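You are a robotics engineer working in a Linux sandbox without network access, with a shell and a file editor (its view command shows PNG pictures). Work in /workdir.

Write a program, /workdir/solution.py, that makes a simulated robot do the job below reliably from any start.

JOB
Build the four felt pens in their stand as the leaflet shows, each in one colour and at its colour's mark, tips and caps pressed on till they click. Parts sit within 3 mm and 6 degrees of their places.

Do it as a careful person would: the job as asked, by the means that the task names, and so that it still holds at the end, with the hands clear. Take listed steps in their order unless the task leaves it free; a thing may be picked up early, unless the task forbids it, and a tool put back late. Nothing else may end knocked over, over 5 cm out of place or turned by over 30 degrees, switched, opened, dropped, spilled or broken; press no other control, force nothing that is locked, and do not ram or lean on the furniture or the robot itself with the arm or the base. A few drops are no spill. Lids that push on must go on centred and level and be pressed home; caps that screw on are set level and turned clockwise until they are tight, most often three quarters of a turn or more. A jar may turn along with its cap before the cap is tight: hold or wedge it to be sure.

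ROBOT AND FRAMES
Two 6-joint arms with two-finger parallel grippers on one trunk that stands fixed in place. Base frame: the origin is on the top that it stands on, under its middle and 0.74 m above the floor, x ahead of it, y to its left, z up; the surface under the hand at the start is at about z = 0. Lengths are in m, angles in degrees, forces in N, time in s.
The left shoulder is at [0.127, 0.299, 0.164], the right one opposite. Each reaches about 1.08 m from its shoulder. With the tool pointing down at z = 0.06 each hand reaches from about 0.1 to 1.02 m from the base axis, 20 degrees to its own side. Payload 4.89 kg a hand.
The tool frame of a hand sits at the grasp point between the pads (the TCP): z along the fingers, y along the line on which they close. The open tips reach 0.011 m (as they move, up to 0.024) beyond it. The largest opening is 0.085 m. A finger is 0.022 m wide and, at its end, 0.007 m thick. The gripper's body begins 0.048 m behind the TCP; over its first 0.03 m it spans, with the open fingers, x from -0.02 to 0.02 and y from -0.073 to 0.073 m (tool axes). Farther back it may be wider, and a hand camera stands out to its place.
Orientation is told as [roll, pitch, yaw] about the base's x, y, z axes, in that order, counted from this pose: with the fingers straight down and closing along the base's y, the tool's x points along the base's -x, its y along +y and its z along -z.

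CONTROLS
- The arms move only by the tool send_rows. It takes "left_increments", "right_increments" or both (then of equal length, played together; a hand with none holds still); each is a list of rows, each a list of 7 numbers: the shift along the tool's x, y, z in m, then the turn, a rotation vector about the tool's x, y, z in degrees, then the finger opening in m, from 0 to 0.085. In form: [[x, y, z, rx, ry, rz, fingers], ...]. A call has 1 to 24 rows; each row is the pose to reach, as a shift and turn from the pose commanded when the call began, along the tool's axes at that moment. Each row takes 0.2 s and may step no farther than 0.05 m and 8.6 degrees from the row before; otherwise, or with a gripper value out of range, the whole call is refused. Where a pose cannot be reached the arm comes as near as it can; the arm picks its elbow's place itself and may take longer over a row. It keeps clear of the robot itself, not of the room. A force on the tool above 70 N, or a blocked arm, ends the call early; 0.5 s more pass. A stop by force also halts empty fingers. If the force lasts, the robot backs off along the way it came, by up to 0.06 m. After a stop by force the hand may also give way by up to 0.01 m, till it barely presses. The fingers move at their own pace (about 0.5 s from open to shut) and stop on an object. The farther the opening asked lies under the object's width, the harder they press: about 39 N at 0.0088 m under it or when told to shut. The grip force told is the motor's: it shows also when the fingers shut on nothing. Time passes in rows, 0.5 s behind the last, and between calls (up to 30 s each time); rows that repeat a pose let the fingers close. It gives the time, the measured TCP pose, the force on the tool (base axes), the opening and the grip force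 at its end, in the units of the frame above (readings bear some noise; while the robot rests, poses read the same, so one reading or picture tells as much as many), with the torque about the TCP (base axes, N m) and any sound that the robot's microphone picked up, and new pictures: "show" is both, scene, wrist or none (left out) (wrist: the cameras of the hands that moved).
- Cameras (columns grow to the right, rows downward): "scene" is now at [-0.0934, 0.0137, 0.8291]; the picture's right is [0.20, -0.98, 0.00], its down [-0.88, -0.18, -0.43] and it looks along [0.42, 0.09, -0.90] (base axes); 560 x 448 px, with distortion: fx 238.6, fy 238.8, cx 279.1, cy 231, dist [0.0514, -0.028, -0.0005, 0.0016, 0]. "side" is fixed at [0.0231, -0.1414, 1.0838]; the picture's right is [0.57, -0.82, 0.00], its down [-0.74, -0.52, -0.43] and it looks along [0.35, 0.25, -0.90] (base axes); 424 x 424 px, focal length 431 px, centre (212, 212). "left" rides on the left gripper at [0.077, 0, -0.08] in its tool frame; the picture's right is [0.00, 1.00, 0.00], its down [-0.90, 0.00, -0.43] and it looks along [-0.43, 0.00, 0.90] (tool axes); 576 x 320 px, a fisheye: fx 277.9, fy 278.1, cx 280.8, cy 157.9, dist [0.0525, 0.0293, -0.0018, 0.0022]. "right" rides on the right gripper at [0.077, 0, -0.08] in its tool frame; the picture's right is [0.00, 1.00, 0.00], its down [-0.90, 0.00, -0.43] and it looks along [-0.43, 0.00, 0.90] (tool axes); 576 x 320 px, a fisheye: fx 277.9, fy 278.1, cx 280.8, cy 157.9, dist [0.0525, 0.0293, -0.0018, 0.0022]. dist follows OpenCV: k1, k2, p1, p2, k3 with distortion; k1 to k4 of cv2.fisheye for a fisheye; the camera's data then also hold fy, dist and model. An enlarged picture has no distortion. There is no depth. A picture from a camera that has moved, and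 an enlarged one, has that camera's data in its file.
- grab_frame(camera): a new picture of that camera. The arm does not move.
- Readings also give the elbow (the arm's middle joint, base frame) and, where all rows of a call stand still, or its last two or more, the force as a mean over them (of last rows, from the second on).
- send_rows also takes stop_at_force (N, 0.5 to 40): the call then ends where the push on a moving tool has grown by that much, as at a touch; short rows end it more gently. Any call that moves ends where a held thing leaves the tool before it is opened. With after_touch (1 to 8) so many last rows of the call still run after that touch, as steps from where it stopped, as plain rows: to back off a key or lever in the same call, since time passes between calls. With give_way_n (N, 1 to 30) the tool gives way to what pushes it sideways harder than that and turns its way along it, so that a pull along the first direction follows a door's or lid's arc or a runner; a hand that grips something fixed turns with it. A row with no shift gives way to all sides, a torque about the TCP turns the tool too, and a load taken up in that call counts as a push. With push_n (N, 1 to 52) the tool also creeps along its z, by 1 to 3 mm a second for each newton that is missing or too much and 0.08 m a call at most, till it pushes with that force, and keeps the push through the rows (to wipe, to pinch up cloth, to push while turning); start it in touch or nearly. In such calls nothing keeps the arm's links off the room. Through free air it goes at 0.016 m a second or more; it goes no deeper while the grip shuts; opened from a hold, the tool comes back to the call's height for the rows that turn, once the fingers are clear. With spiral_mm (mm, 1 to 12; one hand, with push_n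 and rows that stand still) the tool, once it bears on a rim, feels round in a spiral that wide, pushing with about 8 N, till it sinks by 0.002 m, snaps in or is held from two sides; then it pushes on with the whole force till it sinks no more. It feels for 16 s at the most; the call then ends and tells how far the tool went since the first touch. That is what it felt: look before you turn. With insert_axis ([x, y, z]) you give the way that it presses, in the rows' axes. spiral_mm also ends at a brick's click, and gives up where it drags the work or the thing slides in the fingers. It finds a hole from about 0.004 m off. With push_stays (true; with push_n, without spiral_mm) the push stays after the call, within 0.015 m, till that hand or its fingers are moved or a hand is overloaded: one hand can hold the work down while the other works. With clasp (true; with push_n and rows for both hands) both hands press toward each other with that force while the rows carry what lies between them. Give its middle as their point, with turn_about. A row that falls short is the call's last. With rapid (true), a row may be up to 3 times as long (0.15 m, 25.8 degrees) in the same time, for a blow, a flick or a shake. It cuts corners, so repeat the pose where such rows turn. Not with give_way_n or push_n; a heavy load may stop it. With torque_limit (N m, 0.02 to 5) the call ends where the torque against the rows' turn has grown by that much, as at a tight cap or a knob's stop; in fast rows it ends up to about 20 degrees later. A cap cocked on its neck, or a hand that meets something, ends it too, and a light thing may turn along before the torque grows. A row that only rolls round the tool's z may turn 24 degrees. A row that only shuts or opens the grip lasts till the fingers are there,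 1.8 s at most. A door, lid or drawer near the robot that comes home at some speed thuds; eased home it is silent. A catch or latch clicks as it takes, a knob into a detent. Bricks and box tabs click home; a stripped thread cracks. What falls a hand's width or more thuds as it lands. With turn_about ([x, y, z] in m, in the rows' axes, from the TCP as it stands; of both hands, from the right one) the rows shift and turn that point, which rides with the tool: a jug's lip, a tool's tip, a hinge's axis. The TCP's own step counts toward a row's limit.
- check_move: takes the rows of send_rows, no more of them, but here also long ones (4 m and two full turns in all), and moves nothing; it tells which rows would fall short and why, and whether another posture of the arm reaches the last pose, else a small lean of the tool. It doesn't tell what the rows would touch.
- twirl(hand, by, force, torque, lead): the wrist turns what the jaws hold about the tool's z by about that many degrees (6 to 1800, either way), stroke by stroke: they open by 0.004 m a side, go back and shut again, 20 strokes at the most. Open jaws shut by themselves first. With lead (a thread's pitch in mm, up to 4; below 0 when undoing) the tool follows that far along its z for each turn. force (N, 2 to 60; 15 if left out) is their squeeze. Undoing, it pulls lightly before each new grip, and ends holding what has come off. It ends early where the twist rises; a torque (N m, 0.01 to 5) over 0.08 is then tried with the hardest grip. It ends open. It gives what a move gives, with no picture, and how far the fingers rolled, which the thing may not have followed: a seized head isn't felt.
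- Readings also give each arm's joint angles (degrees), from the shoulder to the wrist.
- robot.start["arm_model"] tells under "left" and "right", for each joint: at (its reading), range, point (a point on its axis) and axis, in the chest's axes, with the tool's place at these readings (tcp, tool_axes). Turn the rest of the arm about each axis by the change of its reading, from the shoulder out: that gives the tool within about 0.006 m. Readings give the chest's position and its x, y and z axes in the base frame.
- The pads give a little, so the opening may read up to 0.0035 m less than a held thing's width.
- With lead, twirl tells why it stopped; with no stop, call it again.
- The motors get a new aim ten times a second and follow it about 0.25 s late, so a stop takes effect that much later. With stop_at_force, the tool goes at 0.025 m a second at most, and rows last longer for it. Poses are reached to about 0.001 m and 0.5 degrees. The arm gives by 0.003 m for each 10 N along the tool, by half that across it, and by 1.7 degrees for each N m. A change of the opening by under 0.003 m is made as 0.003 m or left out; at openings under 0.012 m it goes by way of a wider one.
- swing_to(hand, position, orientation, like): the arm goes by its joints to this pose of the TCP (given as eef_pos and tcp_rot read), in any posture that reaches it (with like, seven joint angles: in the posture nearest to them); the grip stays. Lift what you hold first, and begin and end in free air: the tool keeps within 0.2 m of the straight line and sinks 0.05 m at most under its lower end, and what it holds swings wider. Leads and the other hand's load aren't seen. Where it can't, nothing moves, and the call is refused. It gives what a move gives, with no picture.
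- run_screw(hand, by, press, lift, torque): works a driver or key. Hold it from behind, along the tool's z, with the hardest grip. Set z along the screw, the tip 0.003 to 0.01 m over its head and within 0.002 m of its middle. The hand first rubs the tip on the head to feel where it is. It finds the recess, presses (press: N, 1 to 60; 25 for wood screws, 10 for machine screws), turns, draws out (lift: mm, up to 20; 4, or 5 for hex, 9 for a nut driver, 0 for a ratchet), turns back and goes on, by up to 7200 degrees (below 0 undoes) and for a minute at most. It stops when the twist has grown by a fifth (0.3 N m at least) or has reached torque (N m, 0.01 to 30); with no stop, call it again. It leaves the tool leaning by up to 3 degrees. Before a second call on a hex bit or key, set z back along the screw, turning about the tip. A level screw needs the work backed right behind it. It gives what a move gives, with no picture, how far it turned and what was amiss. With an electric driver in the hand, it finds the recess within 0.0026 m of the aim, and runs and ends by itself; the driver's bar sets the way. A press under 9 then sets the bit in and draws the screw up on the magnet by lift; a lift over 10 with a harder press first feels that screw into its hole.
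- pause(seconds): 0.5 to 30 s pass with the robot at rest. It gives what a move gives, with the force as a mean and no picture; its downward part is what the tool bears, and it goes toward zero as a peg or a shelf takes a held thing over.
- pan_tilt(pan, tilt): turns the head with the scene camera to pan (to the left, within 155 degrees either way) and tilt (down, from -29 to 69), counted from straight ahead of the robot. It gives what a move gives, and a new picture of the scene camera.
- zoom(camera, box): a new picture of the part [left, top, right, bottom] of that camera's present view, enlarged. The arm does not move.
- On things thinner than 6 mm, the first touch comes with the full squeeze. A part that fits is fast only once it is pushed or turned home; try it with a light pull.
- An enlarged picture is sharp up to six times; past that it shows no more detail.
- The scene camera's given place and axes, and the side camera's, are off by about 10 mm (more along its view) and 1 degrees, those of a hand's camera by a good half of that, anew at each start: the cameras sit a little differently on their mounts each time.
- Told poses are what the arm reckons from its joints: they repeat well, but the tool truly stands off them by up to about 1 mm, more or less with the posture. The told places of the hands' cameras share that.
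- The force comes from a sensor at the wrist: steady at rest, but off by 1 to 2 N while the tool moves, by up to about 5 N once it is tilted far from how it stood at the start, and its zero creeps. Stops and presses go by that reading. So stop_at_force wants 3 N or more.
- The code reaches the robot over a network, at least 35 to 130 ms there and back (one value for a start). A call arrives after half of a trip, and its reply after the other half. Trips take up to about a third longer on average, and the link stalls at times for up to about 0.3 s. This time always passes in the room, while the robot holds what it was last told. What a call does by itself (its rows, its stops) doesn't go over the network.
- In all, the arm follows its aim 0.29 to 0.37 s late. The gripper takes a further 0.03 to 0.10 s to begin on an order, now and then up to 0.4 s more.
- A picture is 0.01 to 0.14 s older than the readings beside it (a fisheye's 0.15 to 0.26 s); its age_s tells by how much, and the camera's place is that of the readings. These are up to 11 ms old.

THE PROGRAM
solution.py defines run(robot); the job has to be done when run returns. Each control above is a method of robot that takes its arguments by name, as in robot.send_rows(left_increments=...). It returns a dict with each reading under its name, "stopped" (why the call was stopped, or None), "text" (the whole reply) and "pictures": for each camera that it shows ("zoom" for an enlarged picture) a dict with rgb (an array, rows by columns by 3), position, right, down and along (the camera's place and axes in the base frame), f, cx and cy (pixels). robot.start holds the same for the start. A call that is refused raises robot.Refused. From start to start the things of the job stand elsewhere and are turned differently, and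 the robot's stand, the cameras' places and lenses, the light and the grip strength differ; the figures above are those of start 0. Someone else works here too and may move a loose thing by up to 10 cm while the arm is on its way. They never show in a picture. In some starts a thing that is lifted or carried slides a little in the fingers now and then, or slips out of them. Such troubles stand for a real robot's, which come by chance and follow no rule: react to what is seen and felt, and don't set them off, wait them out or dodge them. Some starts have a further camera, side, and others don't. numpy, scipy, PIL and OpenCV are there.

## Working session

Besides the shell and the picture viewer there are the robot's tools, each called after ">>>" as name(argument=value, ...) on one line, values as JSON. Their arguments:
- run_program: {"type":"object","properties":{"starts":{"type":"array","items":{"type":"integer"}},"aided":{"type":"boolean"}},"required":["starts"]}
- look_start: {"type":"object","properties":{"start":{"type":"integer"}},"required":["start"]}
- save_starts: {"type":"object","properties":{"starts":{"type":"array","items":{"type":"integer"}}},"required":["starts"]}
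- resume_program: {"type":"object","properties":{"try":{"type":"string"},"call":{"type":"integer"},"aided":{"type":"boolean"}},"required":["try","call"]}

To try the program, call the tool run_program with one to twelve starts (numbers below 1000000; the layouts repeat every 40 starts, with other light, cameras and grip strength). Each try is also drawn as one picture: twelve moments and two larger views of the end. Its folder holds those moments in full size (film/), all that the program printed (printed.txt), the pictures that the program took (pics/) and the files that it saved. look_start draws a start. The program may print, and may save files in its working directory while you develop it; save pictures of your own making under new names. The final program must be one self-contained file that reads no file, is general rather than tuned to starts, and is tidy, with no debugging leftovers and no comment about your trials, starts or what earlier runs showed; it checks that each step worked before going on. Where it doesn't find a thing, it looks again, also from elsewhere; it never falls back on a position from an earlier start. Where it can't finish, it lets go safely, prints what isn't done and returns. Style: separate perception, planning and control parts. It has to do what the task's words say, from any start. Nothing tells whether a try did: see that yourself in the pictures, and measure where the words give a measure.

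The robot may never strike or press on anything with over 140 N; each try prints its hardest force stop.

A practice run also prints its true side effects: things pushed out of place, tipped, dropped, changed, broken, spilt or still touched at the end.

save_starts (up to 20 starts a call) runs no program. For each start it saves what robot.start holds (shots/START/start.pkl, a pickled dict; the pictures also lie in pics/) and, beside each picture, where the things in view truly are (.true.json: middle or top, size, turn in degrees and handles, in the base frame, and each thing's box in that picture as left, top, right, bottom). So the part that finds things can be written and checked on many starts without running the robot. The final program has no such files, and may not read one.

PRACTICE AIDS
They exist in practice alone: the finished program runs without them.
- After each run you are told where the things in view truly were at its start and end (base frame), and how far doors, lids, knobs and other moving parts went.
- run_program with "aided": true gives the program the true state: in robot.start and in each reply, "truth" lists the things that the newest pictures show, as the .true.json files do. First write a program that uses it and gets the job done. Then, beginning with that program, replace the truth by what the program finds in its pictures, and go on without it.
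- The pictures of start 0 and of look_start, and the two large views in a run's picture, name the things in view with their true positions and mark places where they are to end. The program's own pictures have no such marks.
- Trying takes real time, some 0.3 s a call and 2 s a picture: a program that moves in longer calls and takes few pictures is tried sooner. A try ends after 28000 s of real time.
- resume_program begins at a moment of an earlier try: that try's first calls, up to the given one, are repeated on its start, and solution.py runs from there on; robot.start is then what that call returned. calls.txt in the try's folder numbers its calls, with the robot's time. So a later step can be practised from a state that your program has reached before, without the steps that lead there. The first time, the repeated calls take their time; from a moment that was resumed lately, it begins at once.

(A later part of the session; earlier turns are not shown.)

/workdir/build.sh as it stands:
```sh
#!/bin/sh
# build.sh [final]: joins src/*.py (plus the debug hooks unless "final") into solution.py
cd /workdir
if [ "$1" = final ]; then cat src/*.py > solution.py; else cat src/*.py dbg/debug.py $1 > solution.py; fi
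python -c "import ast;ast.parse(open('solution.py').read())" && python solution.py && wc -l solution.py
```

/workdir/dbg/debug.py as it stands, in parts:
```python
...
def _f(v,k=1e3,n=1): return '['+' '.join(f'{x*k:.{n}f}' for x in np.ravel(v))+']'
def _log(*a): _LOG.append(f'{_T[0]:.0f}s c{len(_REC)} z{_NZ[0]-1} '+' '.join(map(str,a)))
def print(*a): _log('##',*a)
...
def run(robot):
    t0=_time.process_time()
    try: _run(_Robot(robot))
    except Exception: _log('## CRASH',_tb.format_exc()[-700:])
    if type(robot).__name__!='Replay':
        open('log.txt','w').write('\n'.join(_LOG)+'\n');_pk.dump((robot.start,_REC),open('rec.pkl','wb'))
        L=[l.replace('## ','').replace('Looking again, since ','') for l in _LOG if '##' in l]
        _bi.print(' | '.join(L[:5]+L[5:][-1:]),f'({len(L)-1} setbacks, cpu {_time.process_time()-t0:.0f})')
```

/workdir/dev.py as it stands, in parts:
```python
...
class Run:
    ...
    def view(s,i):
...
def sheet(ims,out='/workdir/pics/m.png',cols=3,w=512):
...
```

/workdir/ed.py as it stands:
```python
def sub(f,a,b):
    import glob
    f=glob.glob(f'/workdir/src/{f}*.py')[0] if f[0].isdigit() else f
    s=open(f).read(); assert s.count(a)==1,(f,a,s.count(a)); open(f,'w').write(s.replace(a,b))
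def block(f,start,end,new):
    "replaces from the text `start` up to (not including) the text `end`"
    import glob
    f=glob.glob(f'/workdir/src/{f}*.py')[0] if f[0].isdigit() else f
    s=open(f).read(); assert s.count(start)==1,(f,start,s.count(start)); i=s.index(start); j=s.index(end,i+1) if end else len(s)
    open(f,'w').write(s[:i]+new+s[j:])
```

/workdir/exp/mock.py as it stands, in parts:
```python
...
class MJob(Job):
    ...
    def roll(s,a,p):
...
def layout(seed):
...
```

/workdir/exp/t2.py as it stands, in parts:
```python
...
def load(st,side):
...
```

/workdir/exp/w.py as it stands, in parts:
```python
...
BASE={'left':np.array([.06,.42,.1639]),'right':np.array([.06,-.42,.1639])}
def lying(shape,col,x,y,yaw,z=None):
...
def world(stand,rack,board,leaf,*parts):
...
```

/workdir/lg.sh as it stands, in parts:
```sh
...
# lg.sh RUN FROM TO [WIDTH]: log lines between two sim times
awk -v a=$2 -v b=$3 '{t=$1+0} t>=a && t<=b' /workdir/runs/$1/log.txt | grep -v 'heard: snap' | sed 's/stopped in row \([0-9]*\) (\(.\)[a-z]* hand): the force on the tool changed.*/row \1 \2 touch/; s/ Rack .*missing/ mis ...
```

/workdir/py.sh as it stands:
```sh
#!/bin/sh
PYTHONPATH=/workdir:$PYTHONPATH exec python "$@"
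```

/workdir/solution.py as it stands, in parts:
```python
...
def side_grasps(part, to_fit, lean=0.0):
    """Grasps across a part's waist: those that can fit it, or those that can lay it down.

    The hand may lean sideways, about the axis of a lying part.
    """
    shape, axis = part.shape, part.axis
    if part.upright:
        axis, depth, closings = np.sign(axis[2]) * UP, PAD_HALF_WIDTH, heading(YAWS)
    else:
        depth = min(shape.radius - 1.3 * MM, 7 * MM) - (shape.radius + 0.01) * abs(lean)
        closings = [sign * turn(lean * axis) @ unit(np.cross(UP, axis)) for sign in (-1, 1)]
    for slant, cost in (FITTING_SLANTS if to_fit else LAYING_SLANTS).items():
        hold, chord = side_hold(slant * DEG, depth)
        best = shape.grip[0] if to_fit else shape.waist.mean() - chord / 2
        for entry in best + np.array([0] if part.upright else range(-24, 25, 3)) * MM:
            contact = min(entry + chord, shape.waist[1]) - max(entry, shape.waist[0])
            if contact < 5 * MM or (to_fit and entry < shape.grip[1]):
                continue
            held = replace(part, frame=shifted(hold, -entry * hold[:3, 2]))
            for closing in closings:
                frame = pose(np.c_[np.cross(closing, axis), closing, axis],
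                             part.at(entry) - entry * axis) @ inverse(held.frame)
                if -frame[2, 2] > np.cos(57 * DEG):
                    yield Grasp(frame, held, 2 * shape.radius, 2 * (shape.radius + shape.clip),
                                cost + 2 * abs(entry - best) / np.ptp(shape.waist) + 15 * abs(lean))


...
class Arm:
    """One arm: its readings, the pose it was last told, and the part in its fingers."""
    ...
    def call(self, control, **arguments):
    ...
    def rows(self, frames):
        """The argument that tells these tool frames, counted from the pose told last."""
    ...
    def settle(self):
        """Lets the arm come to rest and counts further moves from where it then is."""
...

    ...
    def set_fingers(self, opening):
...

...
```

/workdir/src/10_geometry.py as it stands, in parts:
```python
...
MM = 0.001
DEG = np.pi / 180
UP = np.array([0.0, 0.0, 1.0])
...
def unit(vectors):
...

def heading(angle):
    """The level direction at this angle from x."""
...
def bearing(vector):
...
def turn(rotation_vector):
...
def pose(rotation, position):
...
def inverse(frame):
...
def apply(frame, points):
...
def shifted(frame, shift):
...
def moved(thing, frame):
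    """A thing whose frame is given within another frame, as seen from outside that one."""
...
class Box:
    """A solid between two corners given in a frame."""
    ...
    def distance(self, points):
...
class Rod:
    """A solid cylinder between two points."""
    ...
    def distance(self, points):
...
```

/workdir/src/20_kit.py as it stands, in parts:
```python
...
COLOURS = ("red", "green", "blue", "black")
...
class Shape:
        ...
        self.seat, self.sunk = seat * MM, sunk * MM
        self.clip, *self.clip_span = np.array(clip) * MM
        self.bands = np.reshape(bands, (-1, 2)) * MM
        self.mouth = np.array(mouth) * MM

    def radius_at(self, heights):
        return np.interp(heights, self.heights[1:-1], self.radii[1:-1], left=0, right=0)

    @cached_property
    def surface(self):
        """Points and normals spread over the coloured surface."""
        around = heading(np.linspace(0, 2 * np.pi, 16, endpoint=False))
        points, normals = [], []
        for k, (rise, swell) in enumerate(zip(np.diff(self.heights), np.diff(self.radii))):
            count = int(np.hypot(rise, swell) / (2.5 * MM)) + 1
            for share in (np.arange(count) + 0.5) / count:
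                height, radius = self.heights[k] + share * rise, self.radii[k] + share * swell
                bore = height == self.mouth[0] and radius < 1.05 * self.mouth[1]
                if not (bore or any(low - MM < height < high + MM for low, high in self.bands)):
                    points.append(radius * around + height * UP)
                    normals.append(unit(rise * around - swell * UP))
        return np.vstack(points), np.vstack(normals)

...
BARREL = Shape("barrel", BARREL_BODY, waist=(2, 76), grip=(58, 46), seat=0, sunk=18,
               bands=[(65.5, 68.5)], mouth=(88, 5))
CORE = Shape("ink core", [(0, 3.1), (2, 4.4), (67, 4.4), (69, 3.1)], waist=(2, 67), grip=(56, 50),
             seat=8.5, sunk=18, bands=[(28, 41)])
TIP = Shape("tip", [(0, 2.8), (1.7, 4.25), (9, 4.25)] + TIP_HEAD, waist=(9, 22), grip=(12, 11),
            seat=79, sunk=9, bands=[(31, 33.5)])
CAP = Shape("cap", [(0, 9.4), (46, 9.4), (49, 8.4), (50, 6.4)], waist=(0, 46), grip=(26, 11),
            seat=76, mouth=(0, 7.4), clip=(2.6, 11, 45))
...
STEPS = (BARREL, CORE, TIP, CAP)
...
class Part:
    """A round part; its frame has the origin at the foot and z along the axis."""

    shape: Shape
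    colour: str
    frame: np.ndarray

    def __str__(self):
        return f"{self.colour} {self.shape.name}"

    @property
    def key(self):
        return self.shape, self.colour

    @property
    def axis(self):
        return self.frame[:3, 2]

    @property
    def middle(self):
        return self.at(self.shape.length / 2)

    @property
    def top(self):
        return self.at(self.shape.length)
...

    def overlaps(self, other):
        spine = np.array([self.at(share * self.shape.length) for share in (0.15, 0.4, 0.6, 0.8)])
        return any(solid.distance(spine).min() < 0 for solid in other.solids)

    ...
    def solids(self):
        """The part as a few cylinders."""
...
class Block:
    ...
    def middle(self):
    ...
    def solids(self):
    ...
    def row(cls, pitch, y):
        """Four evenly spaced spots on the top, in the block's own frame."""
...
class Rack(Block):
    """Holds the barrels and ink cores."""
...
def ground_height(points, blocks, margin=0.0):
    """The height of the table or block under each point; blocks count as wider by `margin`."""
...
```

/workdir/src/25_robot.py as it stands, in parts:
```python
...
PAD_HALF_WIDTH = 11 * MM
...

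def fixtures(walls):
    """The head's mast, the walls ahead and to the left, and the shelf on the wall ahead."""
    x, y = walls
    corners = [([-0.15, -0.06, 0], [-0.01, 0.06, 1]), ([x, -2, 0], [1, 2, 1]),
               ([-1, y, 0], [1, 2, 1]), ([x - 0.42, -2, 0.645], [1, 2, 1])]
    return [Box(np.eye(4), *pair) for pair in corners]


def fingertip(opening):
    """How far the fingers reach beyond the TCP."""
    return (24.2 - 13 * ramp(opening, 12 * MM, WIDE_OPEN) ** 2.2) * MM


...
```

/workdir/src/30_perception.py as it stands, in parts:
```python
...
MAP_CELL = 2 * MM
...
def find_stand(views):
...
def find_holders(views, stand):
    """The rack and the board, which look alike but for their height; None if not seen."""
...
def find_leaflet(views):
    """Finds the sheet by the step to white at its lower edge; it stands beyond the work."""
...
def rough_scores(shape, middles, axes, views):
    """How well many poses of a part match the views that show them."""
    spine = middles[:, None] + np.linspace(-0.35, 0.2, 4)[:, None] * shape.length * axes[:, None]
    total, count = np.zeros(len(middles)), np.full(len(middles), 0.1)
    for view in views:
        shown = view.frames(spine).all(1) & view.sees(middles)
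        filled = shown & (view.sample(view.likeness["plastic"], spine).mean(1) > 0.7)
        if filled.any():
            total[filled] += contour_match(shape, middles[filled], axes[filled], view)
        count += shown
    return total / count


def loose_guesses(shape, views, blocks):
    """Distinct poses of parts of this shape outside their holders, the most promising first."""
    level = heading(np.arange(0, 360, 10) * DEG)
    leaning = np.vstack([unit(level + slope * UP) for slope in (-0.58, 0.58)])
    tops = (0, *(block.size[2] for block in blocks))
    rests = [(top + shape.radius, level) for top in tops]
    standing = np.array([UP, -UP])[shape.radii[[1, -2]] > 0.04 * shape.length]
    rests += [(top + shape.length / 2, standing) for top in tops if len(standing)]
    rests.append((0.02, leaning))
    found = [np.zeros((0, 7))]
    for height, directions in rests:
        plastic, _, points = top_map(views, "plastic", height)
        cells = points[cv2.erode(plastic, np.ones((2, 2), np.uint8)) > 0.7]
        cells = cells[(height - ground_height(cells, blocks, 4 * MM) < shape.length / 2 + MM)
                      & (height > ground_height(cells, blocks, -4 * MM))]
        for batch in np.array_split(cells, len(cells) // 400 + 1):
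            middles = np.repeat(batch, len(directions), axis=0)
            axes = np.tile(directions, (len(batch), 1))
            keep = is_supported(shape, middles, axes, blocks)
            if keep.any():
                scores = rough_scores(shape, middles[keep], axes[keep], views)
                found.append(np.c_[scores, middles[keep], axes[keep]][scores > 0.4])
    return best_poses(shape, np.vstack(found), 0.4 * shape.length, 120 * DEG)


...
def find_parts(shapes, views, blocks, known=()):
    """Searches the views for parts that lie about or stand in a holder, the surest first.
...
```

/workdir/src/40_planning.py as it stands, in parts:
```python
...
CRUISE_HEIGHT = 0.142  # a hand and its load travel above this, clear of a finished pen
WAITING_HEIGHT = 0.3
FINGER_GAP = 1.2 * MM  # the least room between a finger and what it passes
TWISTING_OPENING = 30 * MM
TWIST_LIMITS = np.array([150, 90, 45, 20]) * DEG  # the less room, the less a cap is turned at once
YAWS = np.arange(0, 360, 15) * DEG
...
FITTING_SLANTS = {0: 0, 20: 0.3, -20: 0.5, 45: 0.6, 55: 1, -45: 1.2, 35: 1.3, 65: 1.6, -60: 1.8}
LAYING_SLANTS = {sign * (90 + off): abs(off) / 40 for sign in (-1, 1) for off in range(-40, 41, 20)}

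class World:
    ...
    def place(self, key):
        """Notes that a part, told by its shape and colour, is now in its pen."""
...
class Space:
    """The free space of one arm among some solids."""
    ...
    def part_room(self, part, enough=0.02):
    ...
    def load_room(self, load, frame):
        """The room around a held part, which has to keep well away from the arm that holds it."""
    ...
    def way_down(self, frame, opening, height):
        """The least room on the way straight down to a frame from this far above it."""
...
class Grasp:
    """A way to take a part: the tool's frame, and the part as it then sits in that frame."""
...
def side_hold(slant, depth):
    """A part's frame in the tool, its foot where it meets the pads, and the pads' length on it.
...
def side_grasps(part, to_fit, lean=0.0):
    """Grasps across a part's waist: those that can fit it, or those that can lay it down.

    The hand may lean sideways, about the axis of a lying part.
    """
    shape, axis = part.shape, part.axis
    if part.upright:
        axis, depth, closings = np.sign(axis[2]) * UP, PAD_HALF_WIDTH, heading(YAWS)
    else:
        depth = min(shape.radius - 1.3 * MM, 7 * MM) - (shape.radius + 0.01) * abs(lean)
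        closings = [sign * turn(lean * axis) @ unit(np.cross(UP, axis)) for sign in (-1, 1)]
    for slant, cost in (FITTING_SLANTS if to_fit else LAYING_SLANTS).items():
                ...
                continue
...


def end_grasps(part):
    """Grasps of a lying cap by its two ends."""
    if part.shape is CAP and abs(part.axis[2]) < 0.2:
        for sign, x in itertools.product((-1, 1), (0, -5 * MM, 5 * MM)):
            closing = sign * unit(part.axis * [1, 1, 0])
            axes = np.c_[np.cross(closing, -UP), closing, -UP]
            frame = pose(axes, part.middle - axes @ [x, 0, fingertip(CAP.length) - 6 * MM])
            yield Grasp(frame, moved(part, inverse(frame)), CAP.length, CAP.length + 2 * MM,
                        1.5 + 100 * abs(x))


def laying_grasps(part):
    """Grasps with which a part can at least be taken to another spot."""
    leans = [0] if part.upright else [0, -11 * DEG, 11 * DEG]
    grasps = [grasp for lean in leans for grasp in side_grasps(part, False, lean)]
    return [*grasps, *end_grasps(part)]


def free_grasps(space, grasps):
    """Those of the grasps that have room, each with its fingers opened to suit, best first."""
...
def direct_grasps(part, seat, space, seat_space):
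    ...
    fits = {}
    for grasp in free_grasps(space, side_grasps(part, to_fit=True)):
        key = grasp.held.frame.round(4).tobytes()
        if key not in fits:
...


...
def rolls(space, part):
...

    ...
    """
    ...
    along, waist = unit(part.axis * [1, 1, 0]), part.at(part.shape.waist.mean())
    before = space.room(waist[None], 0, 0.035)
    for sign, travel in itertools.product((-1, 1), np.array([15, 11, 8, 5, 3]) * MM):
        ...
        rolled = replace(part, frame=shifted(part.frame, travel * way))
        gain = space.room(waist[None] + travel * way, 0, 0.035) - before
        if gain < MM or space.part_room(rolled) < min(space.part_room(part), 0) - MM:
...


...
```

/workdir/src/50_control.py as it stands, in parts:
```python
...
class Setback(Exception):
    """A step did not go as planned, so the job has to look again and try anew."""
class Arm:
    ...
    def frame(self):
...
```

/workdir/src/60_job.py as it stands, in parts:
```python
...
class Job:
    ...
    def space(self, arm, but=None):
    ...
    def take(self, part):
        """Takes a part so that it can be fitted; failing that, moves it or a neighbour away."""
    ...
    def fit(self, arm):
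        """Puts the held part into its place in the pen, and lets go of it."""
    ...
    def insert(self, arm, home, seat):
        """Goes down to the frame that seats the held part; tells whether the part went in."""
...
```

```bash
cd /workdir && for f in $(grep -l "left the tool" runs/02[2-5]*/log.txt); do echo $f; grep -B1 -A1 "left the tool" $f | cut -c1-110 | sed 's/stopped in row//; s/; the commanded.*//'; done
```

```text
runs/022_start10/log.txt
919s c537 z72 pick True right green tip w [13.7] [-22.4 -0.1 18.1][0.94 -0.00 0.34]
923s c539 z72   stop:  17 (right hand): the held thing left the tool
923s c539 z72   heard: thud
runs/022_start12/log.txt
1268s c776 z87 pick True right blue cap w [20.3] [0.4 -0.3 50.0][0.00 -0.00 -1.00]
1273s c778 z87   stop:  20 (right hand): the held thing left the tool
1273s c778 z87   heard: thud
runs/022_start14/log.txt
1282s c774 z93   heard: snap
1285s c777 z93   stop:  2 (right hand): the held thing left the tool
1286s c778 z93   press 1 zero -0.5 5.8/2 5.4/6 5.3/8 4.7/10 4.3/12 3.8/14 3.4/16 3.3/18 3.3/23 3.2/25 -0.1/22 
runs/022_start17/log.txt
1138s c704 z84 pick True right green cap w [50.0] [5.1 25.1 15.6][0.00 -1.00 -0.03]
1144s c707 z84   stop:  13 (right hand): the held thing left the tool
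1145s c708 z84 ## Looking again, since the hand was stopped on its way.
runs/022_start7/log.txt
747s c480 z60   heard: snap
752s c483 z60   stop:  2 (right hand): the held thing left the tool
760s c491 z60   press 1 zero -0.5 6.2/3 6.2/5 5.3/9 4.8/11 4.5/13 4.0/16 3.7/18 3.6/21 3.4/24 3.3/29 0.2/23 0.
--
907s c591 z68   heard: snap
911s c594 z68   stop:  2 (right hand): the held thing left the tool
913s c596 z68   stop:  2 (right hand): the held thing left the tool
919s c602 z68   press 1 zero -0.5 6.2/2 6.2/7 5.8/9 5.3/10 4.9/13 4.4/15 3.8/18 3.8/21 3.7/24 3.6/27 0.2/23 0.
runs/023_start24/log.txt
998s c586 z88   heard: snap
1002s c589 z88   stop:  2 (right hand): the held thing left the tool
1004s c591 z88   stop:  2 (right hand): the held thing left the tool
1005s c592 z88   press 1 zero -0.7 5.7/2 5.7/5 5.1/8 4.6/11 4.0/13 3.5/16 3.3/19 3.3/21 3.2/26 -0.4/20 -0.3/12
--
1293s c726 z99   heard: snap
1297s c729 z99   stop:  2 (left hand): the held thing left the tool
1301s c732 z99   stop:  1 (left hand): the held thing left the tool
1302s c733 z99   press 1 zero -1.1 5.4/2 5.2/6 4.6/8 4.0/10 3.5/13 3.1/15 3.0/18 3.0/20 2.9/25 -0.5/20 -0.4/11
runs/023_start26/log.txt
777s c438 z55 pick True right green tip w [13.1] [5.0 0.0 32.6][-0.71 -0.00 -0.71]
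786s c441 z55   stop:  14 (right hand): the held thing left the tool
786s c441 z55   heard: thud
runs/023_start28/log.txt
713s c411 z50   heard: snap
717s c414 z50   stop:  2 (right hand): the held thing left the tool
721s c417 z50   press 1 zero 0.6 3.3/4 2.8/7 2.7/8 1.8/12 1.3/13 0.8/18 -0.6/18 -0.3/9 0.4/3 0.5/3 0.8/3 1.0/0
runs/024_start19/log.txt
1188s c732 z83 pick True right blue cap w [18.5] [17.2 -0.1 42.6][-0.71 -0.00 -0.71]
1192s c734 z83   stop:  16 (right hand): the held thing left the tool
1192s c734 z83   heard: thud
runs/024_start24/log.txt
659s c403 z48   heard: snap
662s c405 z48   stop:  2 (right hand): the held thing left the tool
665s c408 z48   stop:  2 (right hand): the held thing left the tool
667s c410 z48   stop:  2 (right hand): the held thing left the tool
673s c415 z48   press 1 zero -0.7 5.3/5 5.0/7 4.3/9 3.8/11 3.5/16 3.5/19 3.6/21 3.5/26 -0.0/20 -0.0/12 -0.9/1 
--
954s c556 z59   heard: snap
957s c559 z59   stop:  2 (left hand): the held thing left the tool
958s c560 z59   press 1 zero -0.4 5.4/2 5.3/5 4.8/8 4.2/11 3.6/11 3.6/17 3.5/18 3.2/23 3.2/26 0.0/22 0.1/12 0.
runs/024_start27/log.txt
212s c118 z22 pick True left red barrel w [16.0] [-0.1 -0.4 82.3][0.00 0.00 -1.00]
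216s c120 z22   stop:  17 (left hand): the held thing left the tool
216s c120 z22   heard: thud
runs/025_start24/log.txt
659s c409 z49   heard: snap
663s c412 z49   stop:  2 (right hand): the held thing left the tool
666s c414 z49   stop:  2 (right hand): the held thing left the tool
668s c416 z49   stop:  2 (right hand): the held thing left the tool
671s c419 z49   press 1 zero -0.9 3.7/2 3.6/5 3.5/7 3.5/11 3.4/14 3.3/18 3.3/21 3.2/26 -0.4/20 -0.3/12 -0.1/3 
--
931s c553 z60   heard: snap
935s c556 z60   stop:  2 (left hand): the held thing left the tool
936s c557 z60   press 1 zero -0.5 5.8/2 5.8/5 5.0/8 4.2/10 3.7/13 3.5/16 3.0/19 2.8/22 2.8/24 -0.6/20 -0.5/10 
runs/025_start44/log.txt
570s c339 z44 pick True left black ink core w [8.3] [20.2 0.3 76.8][-0.34 -0.00 -0.94]
578s c342 z44   stop:  16 (left hand): the held thing left the tool
578s c342 z44   heard: thud
runs/025_start45/log.txt
760s c455 z55   heard: snap
764s c458 z55   stop:  2 (right hand): the held thing left the tool
767s c460 z55   stop:  2 (right hand): the held thing left the tool
768s c461 z55   press 1 zero -0.3 5.7/2 5.0/7 4.7/7 4.3/11 3.8/13 3.3/16 3.2/19 2.2/18 0.3/17 0.4/10 0.6/3 0.4
--
1218s c718 z78   heard: snap
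1222s c722 z78   stop:  2 (left hand): the held thing left the tool
1223s c723 z78   press 1 zero 1.1 5.1/4 4.8/8 4.7/9 3.9/12 3.2/14 2.6/16 2.6/19 2.4/24 2.4/26 -1.1/22 -1.0/14 
```

```bash
cd /workdir && cat > /tmp/e.py <<'EOF'
from ed import *
sub('20','''    @cached_property
    def surface(self):''','''    def is_white(self, height):
        return any(low - MM < height < high + MM for low, high in self.bands)

    @cached_property
    def surface(self):''')
sub('20','''if not (bore or any(low - MM < height < high + MM for low, high in self.bands)):''','''if not (bore or self.is_white(height)):''')
sub('30','''    spine = middles[:, None] + np.linspace(-0.35, 0.2, 4)[:, None] * shape.length * axes[:, None]
''','''    heights = np.linspace(0.15, 0.7, 4) * shape.length
    spine = np.stack([middles + (height - shape.length / 2) * axes
                      for height in heights if not shape.is_white(height)], axis=1)
''')
sub('30','''        cells = points[cv2.erode(plastic, np.ones((2, 2), np.uint8)) > 0.7]
''','''        plastic = cv2.erode(plastic, np.ones((2, 2), np.uint8))
        if shape.is_white(shape.length / 2):
            plastic = midway(plastic, 0.2 * shape.length)
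        cells = points[plastic > 0.7]
''')
sub('30','''def loose_guesses(''','''def midway(image, distance):
    """For each cell of a top map: how much there is at this distance on two opposite sides."""
    steps = np.round(distance / MAP_CELL * heading(np.arange(0, 180, 10) * DEG)).astype(int)
    return np.max([np.minimum(np.roll(image, step, (0, 1)), np.roll(image, -step, (0, 1)))
                   for step in steps[:, :2]], axis=0)


def loose_guesses(''')
block('25','def fixtures(','def fingertip(','''def fixtures(walls):
    """The head's mast on its foot, the walls ahead and to the left, and the shelf ahead."""
    x, y = walls
    mast = [([-0.15, -0.025, 0], [0.015, 0.025, 1]), ([-0.15, -0.06, 0.7], [-0.01, 0.06, 1]),
            ([-0.04, -0.028, 0.08], [0.075, 0.035, 0.11])]
    room = [([x, -2, 0], [1, 2, 1]), ([-1, y, 0], [1, 2, 1]), ([x - 0.42, -2, 0.645], [1, 2, 1])]
    return [Rod(0 * UP, 0.08 * UP, 0.049)] + [Box(np.eye(4), *corners) for corners in mast + room]


''')
sub('20','''    def overlaps(self, other):''','''    @property
    def alike(self):
        """The ways round in which it can be taken; both ends of an ink core are the same."""
        reverse = replace(self, frame=pose(self.frame[:3, :3] * [1, -1, -1], self.top))
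        return [self, reverse] if self.shape is CORE else [self]

    def overlaps(self, other):''')
sub('40','''    for grasp in free_grasps(space, side_grasps(part, to_fit=True)):
''','''    grasps = [grasp for each in part.alike for grasp in side_grasps(each, to_fit=True)]
    for grasp in free_grasps(space, grasps):
''')
EOF
./py.sh /tmp/e.py; cat > exp/t45.py <<'EOF'
from dev import *
R=Run('025_start44');V=[R.view(i) for i in range(45,53)]
stand=find_stand(V);B=[stand,*find_holders(V,stand)];lf=find_leaflet(V)
known=stand.prints+lf.solids+[s for p in stand.slots for s in p.solids]
for zs in (range(45,49),range(49,53),range(53,65),range(65,77),(109,110)):
    t0=time.time();r=find_parts([CORE,TIP,CAP],[R.view(z) for z in zs],B,known)
    print(zs,f'{time.time()-t0:.1f}s',[(str(p),p.middle*1e3,round(t,2)) for p,t in r if p.shape is CORE or t<.6])
EOF
OMP_NUM_THREADS=1 ./py.sh exp/t45.py
cat > exp/mockdrop.py <<'EOF'
"dropped parts anywhere: mockdrop.py SEED0 SEED1"
import sys;sys.path.insert(0,'/workdir/exp')
from mock import *
def case(seed):
    g=np.random.default_rng(seed+5000);w=layout(seed);shape=STEPS[seed%4]
    for c in COLOURS:
        w.built[c]=[]
        for s in STEPS[:seed%4+(c!='red' and g.random()<.5)]: w.place((s,c))
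    for s,y in((BARREL,-32),(CORE,32)):
        for c,spot in zip(g.permutation(COLOURS),apply(w.rack.frame,Rack.row(.056,y*MM))):
            if s not in w.built[c]: w.loose[s,str(c)]=Part(s,str(c),pose(np.eye(3),spot-s.sunk*UP))
    src=w.loose.pop((shape,'red')).middle;sp=Space(BASE['left'],w.solids()+[Rod(b*[1,1,0],b,.076) for b in BASE.values()])
    while 1:
        u=g.random();xy=(src*u+w.stand.middle*(1-u))*1e3+g.normal(0,50,3);yaw=g.uniform(-180,180)
        p=lying(shape,'red',*xy[:2],yaw,1e3*(shape.radius+ground_height(xy*MM,w.blocks)))
        if sp.part_room(moved(p,pose(np.eye(3),2*MM*UP)))>0: break
    for k in range(int(g.exponential(70)) if p.middle[2]<.012 else 0):
        q=moved(p,pose(np.eye(3),MM*np.cross(UP,p.axis)))
        if sp.part_room(q)<0: break
        p=q
    w.loose[p.key]=p;return w,p
def solve(w,p):
    j=MJob(w);shape,c=p.key
    try:
        for n in range(7):
            j.take(w.loose[shape,c])
            for a in j.arms:
                if a.load: j.fit(a)
            if shape in w.built[c]: return ''.join(j.ev)
        raise Setback('loop')
    except Setback as e: return f"FAIL({''.join(j.ev)} {e} {p.middle*1e3} {bearing(p.axis)/DEG:.0f})\n"
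if __name__=='__main__':
    for seed in range(int(sys.argv[1]),int(sys.argv[2])):
        w,p=case(seed);print(f'{seed}{p.shape.name[0]}:'+solve(w,p),end=' ',flush=True)
EOF
export OMP_NUM_THREADS=1; (timeout 500 ./py.sh exp/mockdrop.py 0 80 > /tmp/m1.txt & timeout 500 ./py.sh exp/mockdrop.py 80 160 > /tmp/m2.txt; wait); cat /tmp/m1.txt /tmp/m2.txt
```

```text
range(45, 49) 6.5s [('blue tip', array([ 193.3, -143.9,   20.1]), 0.46)]
range(49, 53) 7.1s [('black tip', array([ 196.1, -147.3,   18.4]), 0.47)]
range(53, 65) 16.6s [('black ink core', array([56.9, 53.8,  4. ]), 0.72)]
range(65, 77) 17.3s [('black ink core', array([57. , 53.1,  4.7]), 0.66), ('green tip', array([ 330.8, -189.6,    7.1]), 0.5)]
(109, 110) 0.9s [('black ink core', array([57.2, 52.8,  4. ]), 0.93)]
0b:rollrollLlayL 1i:LlayL 2t:L 3c:FAIL( there is no room to take the red cap [291.8  22.4   9.4] 66)
 4b:LlayL 5i:L 6t:R 7c:R 8b:L 9i:L 10t:R 11c:R 12b:LlayL 13i:L 14t:R 15c:R 16b:LlayL 17i:L 18t:RlayR 19c:FAIL( there is no room to take the red cap [403.   27.7   9.4] 38)
 20b:LlayL 21i:L 22t:FAIL( there is no room to take the red tip [ 71.9 -25.5   6.7] 128)
 23c:FAIL( there is no room to take the red cap [322.6 -64.3   9.4] 56)
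 24b:FAIL(rollroll there is no room to take the red barrel [266.3 188.1   8.5] -171)
 25i:FAIL(rollrollroll there is no room to take the red ink core [291.2 132.8   4.4] 124)
 26t:R 27c:RlayR 28b:FAIL(L there is no room to lay down the green ink core [299.4 226.2  30.5] -82)
 29i:LlayL 30t:R 31c:R 32b:L 33i:L 34t:LlayL 35c:R 36b:L 37i:rollrollrollL 38t:RlayR 39c:R 40b:L 41i:L 42t:R 43c:RelayR 44b:LlayL 45i:L 46t:FAIL( there is no room to take the red tip [222.2  12.3  36.7] -123)
 47c:RlayR 48b:LlayL 49i:L 50t:RlayR 51c:R 52b:L 53i:L 54t:RlayR 55c:R 56b:LlayL 57i:L 58t:R 59c:RlayR 60b:LlayL 61i:L 62t:R 63c:LlayR 64b:L 65i:L 66t:L 67c:R 68b:LlayL 69i:LlayR 70t:rollrollrollR 71c:LlayL 72b:L 73i:L 74t:RlayR 75c:L 76b:L 77i:LlayL 78t:FAIL(rollrollroll there is no room to take the red tip [177.    9.3   6.7] -34)
 79c:L 80b:L 81i:L 82t:R 83c:RelayR 84b:L 85i:FAIL( there is no room to take the red ink core [208.6 371.3   4.4] -50)
 86t:RlayR 87c:R 88b:LlayL 89i:rollrollrollrollL 90t:RlayR 91c:L 92b:LlayL 93i:R 94t:rollLlayL 95c:RlayR 96b:LlayL 97i:L 98t:RlayR 99c:RlayR 100b:L 101i:L 102t:R 103c:L 104b:LlayL 105i:FAIL( there is no room to take the red ink core [294.2 252.6  26.4] -109)
 106t:R 107c:R 108b:L 109i:L 110t:R 111c:rollrollLelayL 112b:LlayL 113i:L 114t:L 115c:LlayL 116b:L 117i:RlayR 118t:rollLlayL 119c:L 120b:LlayL 121i:FAIL( there is no room to take the red ink core [270.8 106.7  34.4] -95)
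 122t:FAIL( there is no room to take the red tip [239.9  -8.2  36.7] -59)
 123c:rollrollrollL 124b:LlayR 125i:L 126t:R 127c:L 128b:L 129i:L 130t:R 131c:RlayR 132b:LlayL 133i:L 134t:L 135c:RlayL 136b:LlayL 137i:LlayL 138t:L 139c:L 140b:L 141i:L 142t:FAIL( there is no room to take the red tip [250.8  99.8   6.7] 3)
 143c:R 144b:LlayL 145i:L 146t:RlayR 147c:R 148b:L 149i:LlayL 150t:L 151c:R 152b:rollrollLlayL 153i:LlayL 154t:FAIL( there is no room to take the red tip [352.6  65.3  36.7] -101)
 155c:R 156b:R 157i:L 158t:rollL 159c:RlayR 
```

```bash
cd /workdir; cat > exp/plan.py <<'EOF'
"plan views of mockdrop cases"
import sys;sys.path.insert(0,'/workdir/exp')
from mockdrop import *
ims=[]
for seed in map(int,sys.argv[1:]):
    w,p=case(seed);im=np.full((300,300,3),255,np.uint8)
    t=np.arange(-150,150)*MM;X,Y=np.meshgrid(-t,-t,indexing='ij')
    for h,col in((.005,200),(.012,190),(.02,160),(.028,130),(.05,80),(.1,30)):
        P=np.stack([X+p.middle[0],Y+p.middle[1],X*0+h],-1).reshape(-1,3)
        for s in w.solids(p.key)+[Rod(b*[1,1,0],b,.076) for b in BASE.values()]: im[(s.distance(P)<0).reshape(300,300)]=col
    P=np.stack([X+p.middle[0],Y+p.middle[1],X*0+p.middle[2]],-1).reshape(-1,3)
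    for s in p.solids: im[(s.distance(P)<0).reshape(300,300)]=(0,0,255)
    cv2.putText(im,str(seed),(5,20),0,.7,(255,0,0),2);im[0]=im[:,0]=0;ims.append(im)
sheet(ims,cols=5,w=260)
EOF
OMP_NUM_THREADS=1 ./py.sh exp/plan.py 3 19 22 23 24 25 28 46 78 85 105 121 122 142 154
```

```text
(no output)
```

View /workdir/pics/m.png

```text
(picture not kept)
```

```bash
cd /workdir && cat > /tmp/e.py <<'EOF'
from ed import *
block('40','def end_grasps(','def laying_grasps(','''def end_grasps(part):
    """Grasps of a lying cap or ink core by its two ends; the hand may lean about its axis."""
    shape = part.shape
    if shape not in (CAP, CORE) or abs(part.axis[2]) > 0.2:
        return
    for sign, x, lean in itertools.product((-1, 1), np.array([0, -5, 5]) * MM,
                                           np.array([0, -20, 20]) * DEG):
        closing = sign * unit(part.axis * [1, 1, 0])
        axes = np.c_[np.cross(closing, -UP), closing, -UP] @ turn([0, lean, 0])
        corner = PAD_HALF_WIDTH * abs(axes[2, 0]) + x * axes[2, 0]
        depth = min((shape.radius - GROUND_GAP - corner) / np.cos(lean), 6 * MM)
        if depth > 2.5 * MM:
            frame = pose(axes, part.middle - axes @ [x, 0, fingertip(shape.length) - depth])
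            yield Grasp(frame, moved(part, inverse(frame)), shape.length, shape.length + 2 * MM,
                        1.5 + 100 * abs(x) + 3 * abs(lean))


''')
sub('40','''FINGER_GAP = 1.2 * MM  # the least room between a finger and what it passes
''','''FINGER_GAP = 1.2 * MM  # the least room between a finger and what it passes
GROUND_GAP = 1.3 * MM  # between the fingertips and what a part lies on
''')
sub('40','''    if part.upright:
        axis, depth, closings = np.sign(axis[2]) * UP, PAD_HALF_WIDTH, heading(YAWS)
    else:
        depth = min(shape.radius - 1.3 * MM, 7 * MM) - (shape.radius + 0.01) * abs(lean)
''','''    depth = min(shape.radius - GROUND_GAP, 7 * MM) - (shape.radius + 0.01) * abs(lean)
    if part.upright:
        axis, closings = np.sign(axis[2]) * UP, heading(YAWS)
        depth = PAD_HALF_WIDTH if to_fit else depth
    else:
''')
sub('40','space.room(waist[None], 0, 0.035)','space.room(waist[None], 0, 0.065)')
sub('40','travel * way, 0, 0.035)','travel * way, 0, 0.065)')
EOF
./py.sh /tmp/e.py; cat > exp/t46.py <<'EOF'
import sys;sys.path.insert(0,'/workdir/exp')
from mockdrop import *
for seed in map(int,sys.argv[1:]):
    w,p=case(seed);print(f'{seed}{p.shape.name[0]}:'+solve(w,p),end=' ',flush=True)
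p=lying(CORE,'red',57,53.5,100);w=world((213,2,18),(253,333,80),(265,-206,-90),(449,108,8),p);w.built['red']=[BARREL];print('44:',solve(w,p))
EOF
OMP_NUM_THREADS=1 ./py.sh exp/t46.py 3 19 22 23 24 25 28 46 78 85 105 121 122 142 154
```

```text
3c:FAIL( there is no room to take the red cap [291.8  22.4   9.4] 66)
 19c:FAIL( there is no room to take the red cap [403.   27.7   9.4] 38)
 22t:FAIL( there is no room to take the red tip [ 71.9 -25.5   6.7] 128)
 23c:FAIL( there is no room to take the red cap [322.6 -64.3   9.4] 56)
 24b:rollrollrollLlayL 25i:rollrollrollLelayL 28b:FAIL(LlayLlay there is no room to take the red barrel [299.4 226.2  30.5] -82)
 46t:FAIL( there is no room to take the red tip [222.2  12.3  36.7] -123)
 78t:rollrollrollrollRlayR 85i:FAIL( there is no room to take the red ink core [208.6 371.3   4.4] -50)
 105i:FAIL( there is no room to take the red ink core [294.2 252.6  26.4] -109)
 121i:FAIL( there is no room to take the red ink core [270.8 106.7  34.4] -95)
 122t:FAIL( there is no room to take the red tip [239.9  -8.2  36.7] -59)
 142t:FAIL( there is no room to take the red tip [250.8  99.8   6.7] 3)
 154t:FAIL( there is no room to take the red tip [352.6  65.3  36.7] -101)
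 44: FAIL( there is no room to take the red ink core [57.  53.5  4.4] 100)
```

```bash
cd /workdir && cat > exp/t47.py <<'EOF'
import sys;sys.path.insert(0,'/workdir/exp')
from mockdrop import *
p=lying(CORE,'red',57,53.5,100);w=world((213,2,18),(253,333,80),(265,-206,-90),(449,108,8),p);w.built['red']=[BARREL]
def rep(w,p):
  for side in BASE:
    sp=space(w,side,p.key);G=laying_grasps(p)
    o=sorted(((sp.way_down(shifted(g.frame,2.4*MM*UP),g.opening,g.lift),k) for k,g in enumerate(G)),reverse=True)
    print(side,len(G),[(round(r*1e3,1),why(sp,G[k].frame,G[k].opening),round(sp.load_room(G[k].held,shifted(G[k].frame,CRUISE_HEIGHT*UP))*1e3)) for r,k in o[:2]])
rep(w,p)
for s in (85,105,121): rep(*case(s))
for s in LAYING_SLANTS: print(s,side_hold(s*DEG,.0031)[1]*1e3,end=' ')
EOF
OMP_NUM_THREADS=1 ./py.sh exp/t47.py
```

```text
left 244 [(np.float64(-2.9), '-5.3 hand Box[17.  4. 95.]', 16), (np.float64(-2.9), '-5.3 hand Box[17.  4. 95.]', 16)]
right 244 [(np.float64(-6.9), '-6.9 arm Box[-68.   0. 500.]', 16), (np.float64(-6.9), '-6.9 arm Box[-68.   0. 500.]', 16)]
left 244 [(np.float64(3.1), 'ease-1', 16), (np.float64(3.1), 'ease-1', 16)]
right 244 [(np.float64(-8.2), '-9.1 arm Rod[273. 291.  39.]', 16), (np.float64(-8.2), '-9.1 arm Rod[273. 291.  39.]', 16)]
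left 244 [(np.float64(2.1), '1.9 hand Box[305. 325.  11.]', 16), (np.float64(2.1), '1.9 hand Box[305. 325.  11.]', 16)]
right 244 [(np.float64(2.1), '1.9 hand Box[305. 325.  11.]', 16), (np.float64(2.1), '1.9 hand Box[305. 325.  11.]', 16)]
left 244 [(np.float64(1.7), '-0.1 hand Rod[293.  42.  48.]', 16), (np.float64(1.7), '-0.1 hand Rod[293.  42.  48.]', 16)]
right 244 [(np.float64(1.7), '-0.1 hand Rod[293.  42.  48.]', 16), (np.float64(1.7), '-0.1 hand Rod[293.  42.  48.]', 16)]
-50 5.999999999999999 -70 9.5 -90 22.0 -110 9.500000000000002 -130 5.999999999999999 50 5.999999999999999 70 9.5 90 22.0 110 9.500000000000002 130 5.999999999999999 
```

```bash
cd /workdir && cat > /tmp/e.py <<'EOF'
from ed import *
sub('25','[0.075, 0.035, 0.11]','[0.075, 0.028, 0.108]')
sub('40','range(-24, 25, 3)','range(-30, 31, 3)')
EOF
./py.sh /tmp/e.py; OMP_NUM_THREADS=1 ./py.sh exp/t46.py 85 121 28
cat > dbg/drop.py <<'EOF'
# ---- practice only: lets parts fall on their way, to exercise the recovery
_RNG=[None];_DROPPED=set();_follow=Arm.follow;_arrive=Arm.arrive
def _drop_arrive(s,rows,goal):
    if _RNG[0] is None: _RNG[0]=np.random.default_rng(int(s.robot.start['pictures']['left']['rgb'].sum())%100000)
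    g=_RNG[0]
    if s.load and s.load.shape not in _DROPPED and g.random()<.4:
        _DROPPED.add(s.load.shape);k=max(3,int(len(rows)*g.uniform(.3,.9)));a=max(k-12,0)
        if a: _follow(s,rows[:a])
        arg=s.rows(rows[a:k]);R=arg[s.side+'_increments']
        for r in R[-3:]: r[6]=min(s.width+.008,.085)
        s.call('send_rows',**arg);s.aim=rows[k-1];s.settle();s.set_fingers(0);s.settle()
        _log('## DROP',s.load,_f(s.aim[:3,3],n=0))
        raise Setback('test')
    return _arrive(s,rows,goal)
Arm.arrive=_drop_arrive
EOF
sed -i "s/_bi.print(' | '.join(L\[:5\]+L\[5:\]\[-1:\])/_bi.print(L[-1]/" dbg/debug.py; tail -2 dbg/debug.py; ./build.sh dbg/drop.py
```

```text
85i:LlayL 121i:FAIL( there is no room to take the red ink core [270.8 106.7  34.4] -95)
 28b:FAIL(LlayLlay there is no room to take the red barrel [299.4 226.2  30.5] -82)
 44: FAIL( there is no room to take the red ink core [57.  53.5  4.4] 100)

        L=[l.replace('## ','').replace('Looking again, since ','') for l in _LOG if '##' in l]
        _bi.print(L[-1],f'({len(L)-1} setbacks, cpu {_time.process_time()-t0:.0f})')
2465 solution.py
```

```bash
cd /workdir && cat > exp/t48.py <<'EOF'
import sys;sys.path.insert(0,'/workdir/exp')
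from mockdrop import *
p=lying(CORE,'red',57,53.5,100);w=world((213,2,18),(253,333,80),(265,-206,-90),(449,108,8),p);w.built['red']=[BARREL]
sp=space(w,'left',p.key);best={}
for g in side_grasps(p,False):
    k=(round(np.arcsin(g.frame[1,2])/DEG),np.sign(g.frame[1,0]));y=apply(g.frame,.024*UP)[1]
    if k not in best or y>best[k][0]: best[k]=(y,g)
for k,(y,g) in sorted(best.items()):
    if k[0]<=0: print(k,round(y*1e3),[why(sp,shifted(g.frame,h*UP),g.opening) for h in (0,.03)])
EOF
OMP_NUM_THREADS=1 ./py.sh exp/t48.py
```

```text
(-39, np.float64(-1.0)) 75 ['ease-113', 'ease-111']
(-39, np.float64(1.0)) 75 ['ease-113', 'ease-111']
(-20, np.float64(-1.0)) 77 ['ease-19', 'ease-4']
(-20, np.float64(1.0)) 77 ['ease-19', 'ease-4']
(0, np.float64(-1.0)) 83 ['-6.5 hand Box[17.  0. 94.]', '6.7 hand Rod[ 0.  0. 40.]']
(0, np.float64(1.0)) 83 ['-6.5 hand Box[17.  0. 94.]', '6.7 hand Rod[ 0.  0. 40.]']
```

```bash
cd /workdir && cat > /tmp/e.py <<'EOF'
from ed import *
sub('40','for off in range(-40, 41, 20)','for off in range(-40, 41, 10)')
EOF
./py.sh /tmp/e.py; export OMP_NUM_THREADS=1; (./py.sh exp/t46.py 85 121 > /tmp/m1.txt;  ./py.sh exp/mock.py 0 8 >> /tmp/m1.txt) & ./py.sh exp/mock.py 8 18 > /tmp/m2.txt; wait; cat /tmp/m1.txt /tmp/m2.txt | cut -c1-200; ./build.sh dbg/drop.py
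```

```text
85i:LlayL 121i:FAIL( there is no room to take the red ink core [270.8 106.7  34.4] -95)
 44: LlayL
0 14s R RlayR R R Lt Rt Rt Rt
1 14s R R R L Rtt Rt Rt Lt
2 17s R RlayR RlayL R Rt Rtt Lt Rt
3 24s L L R L RlayLt RelayRt Rtt Rt
4 21s RlayR rollrollRlayR R R Rt Rt Rt Rtt
5 24s L R R rollRlayR Lt Rt RlayRt Rt
6 14s R L R R Rt Rt Lt Lt
7 15s R R R RlayR Rtt Rt Rt Rt
8 17s RlayR RlayR L L Rt Rtt Rt Rt
9 26s R RlayR LlayR R Lt RlayRt Rtt Lt
10 18s RlayR R LlayR R RelayRt Rt Rt Rtt
11 17s rollRlayR R R R Rt Rt Rt Rt
12 15s rollR R R R Rt Rt Rt Rt
13 20s R RlayR R LlayL Rt RlayRt RelayRt Lt
14 16s rollR R L R Rt Rt Rt Rt
15 16s L R rollrollR R Rt Rt Rt Rt
16 19s RlayR L RlayR RlayR Rt Rt Rt Rt
17 20s R L L R Rt Rt Lt RelayRt
2465 solution.py
```

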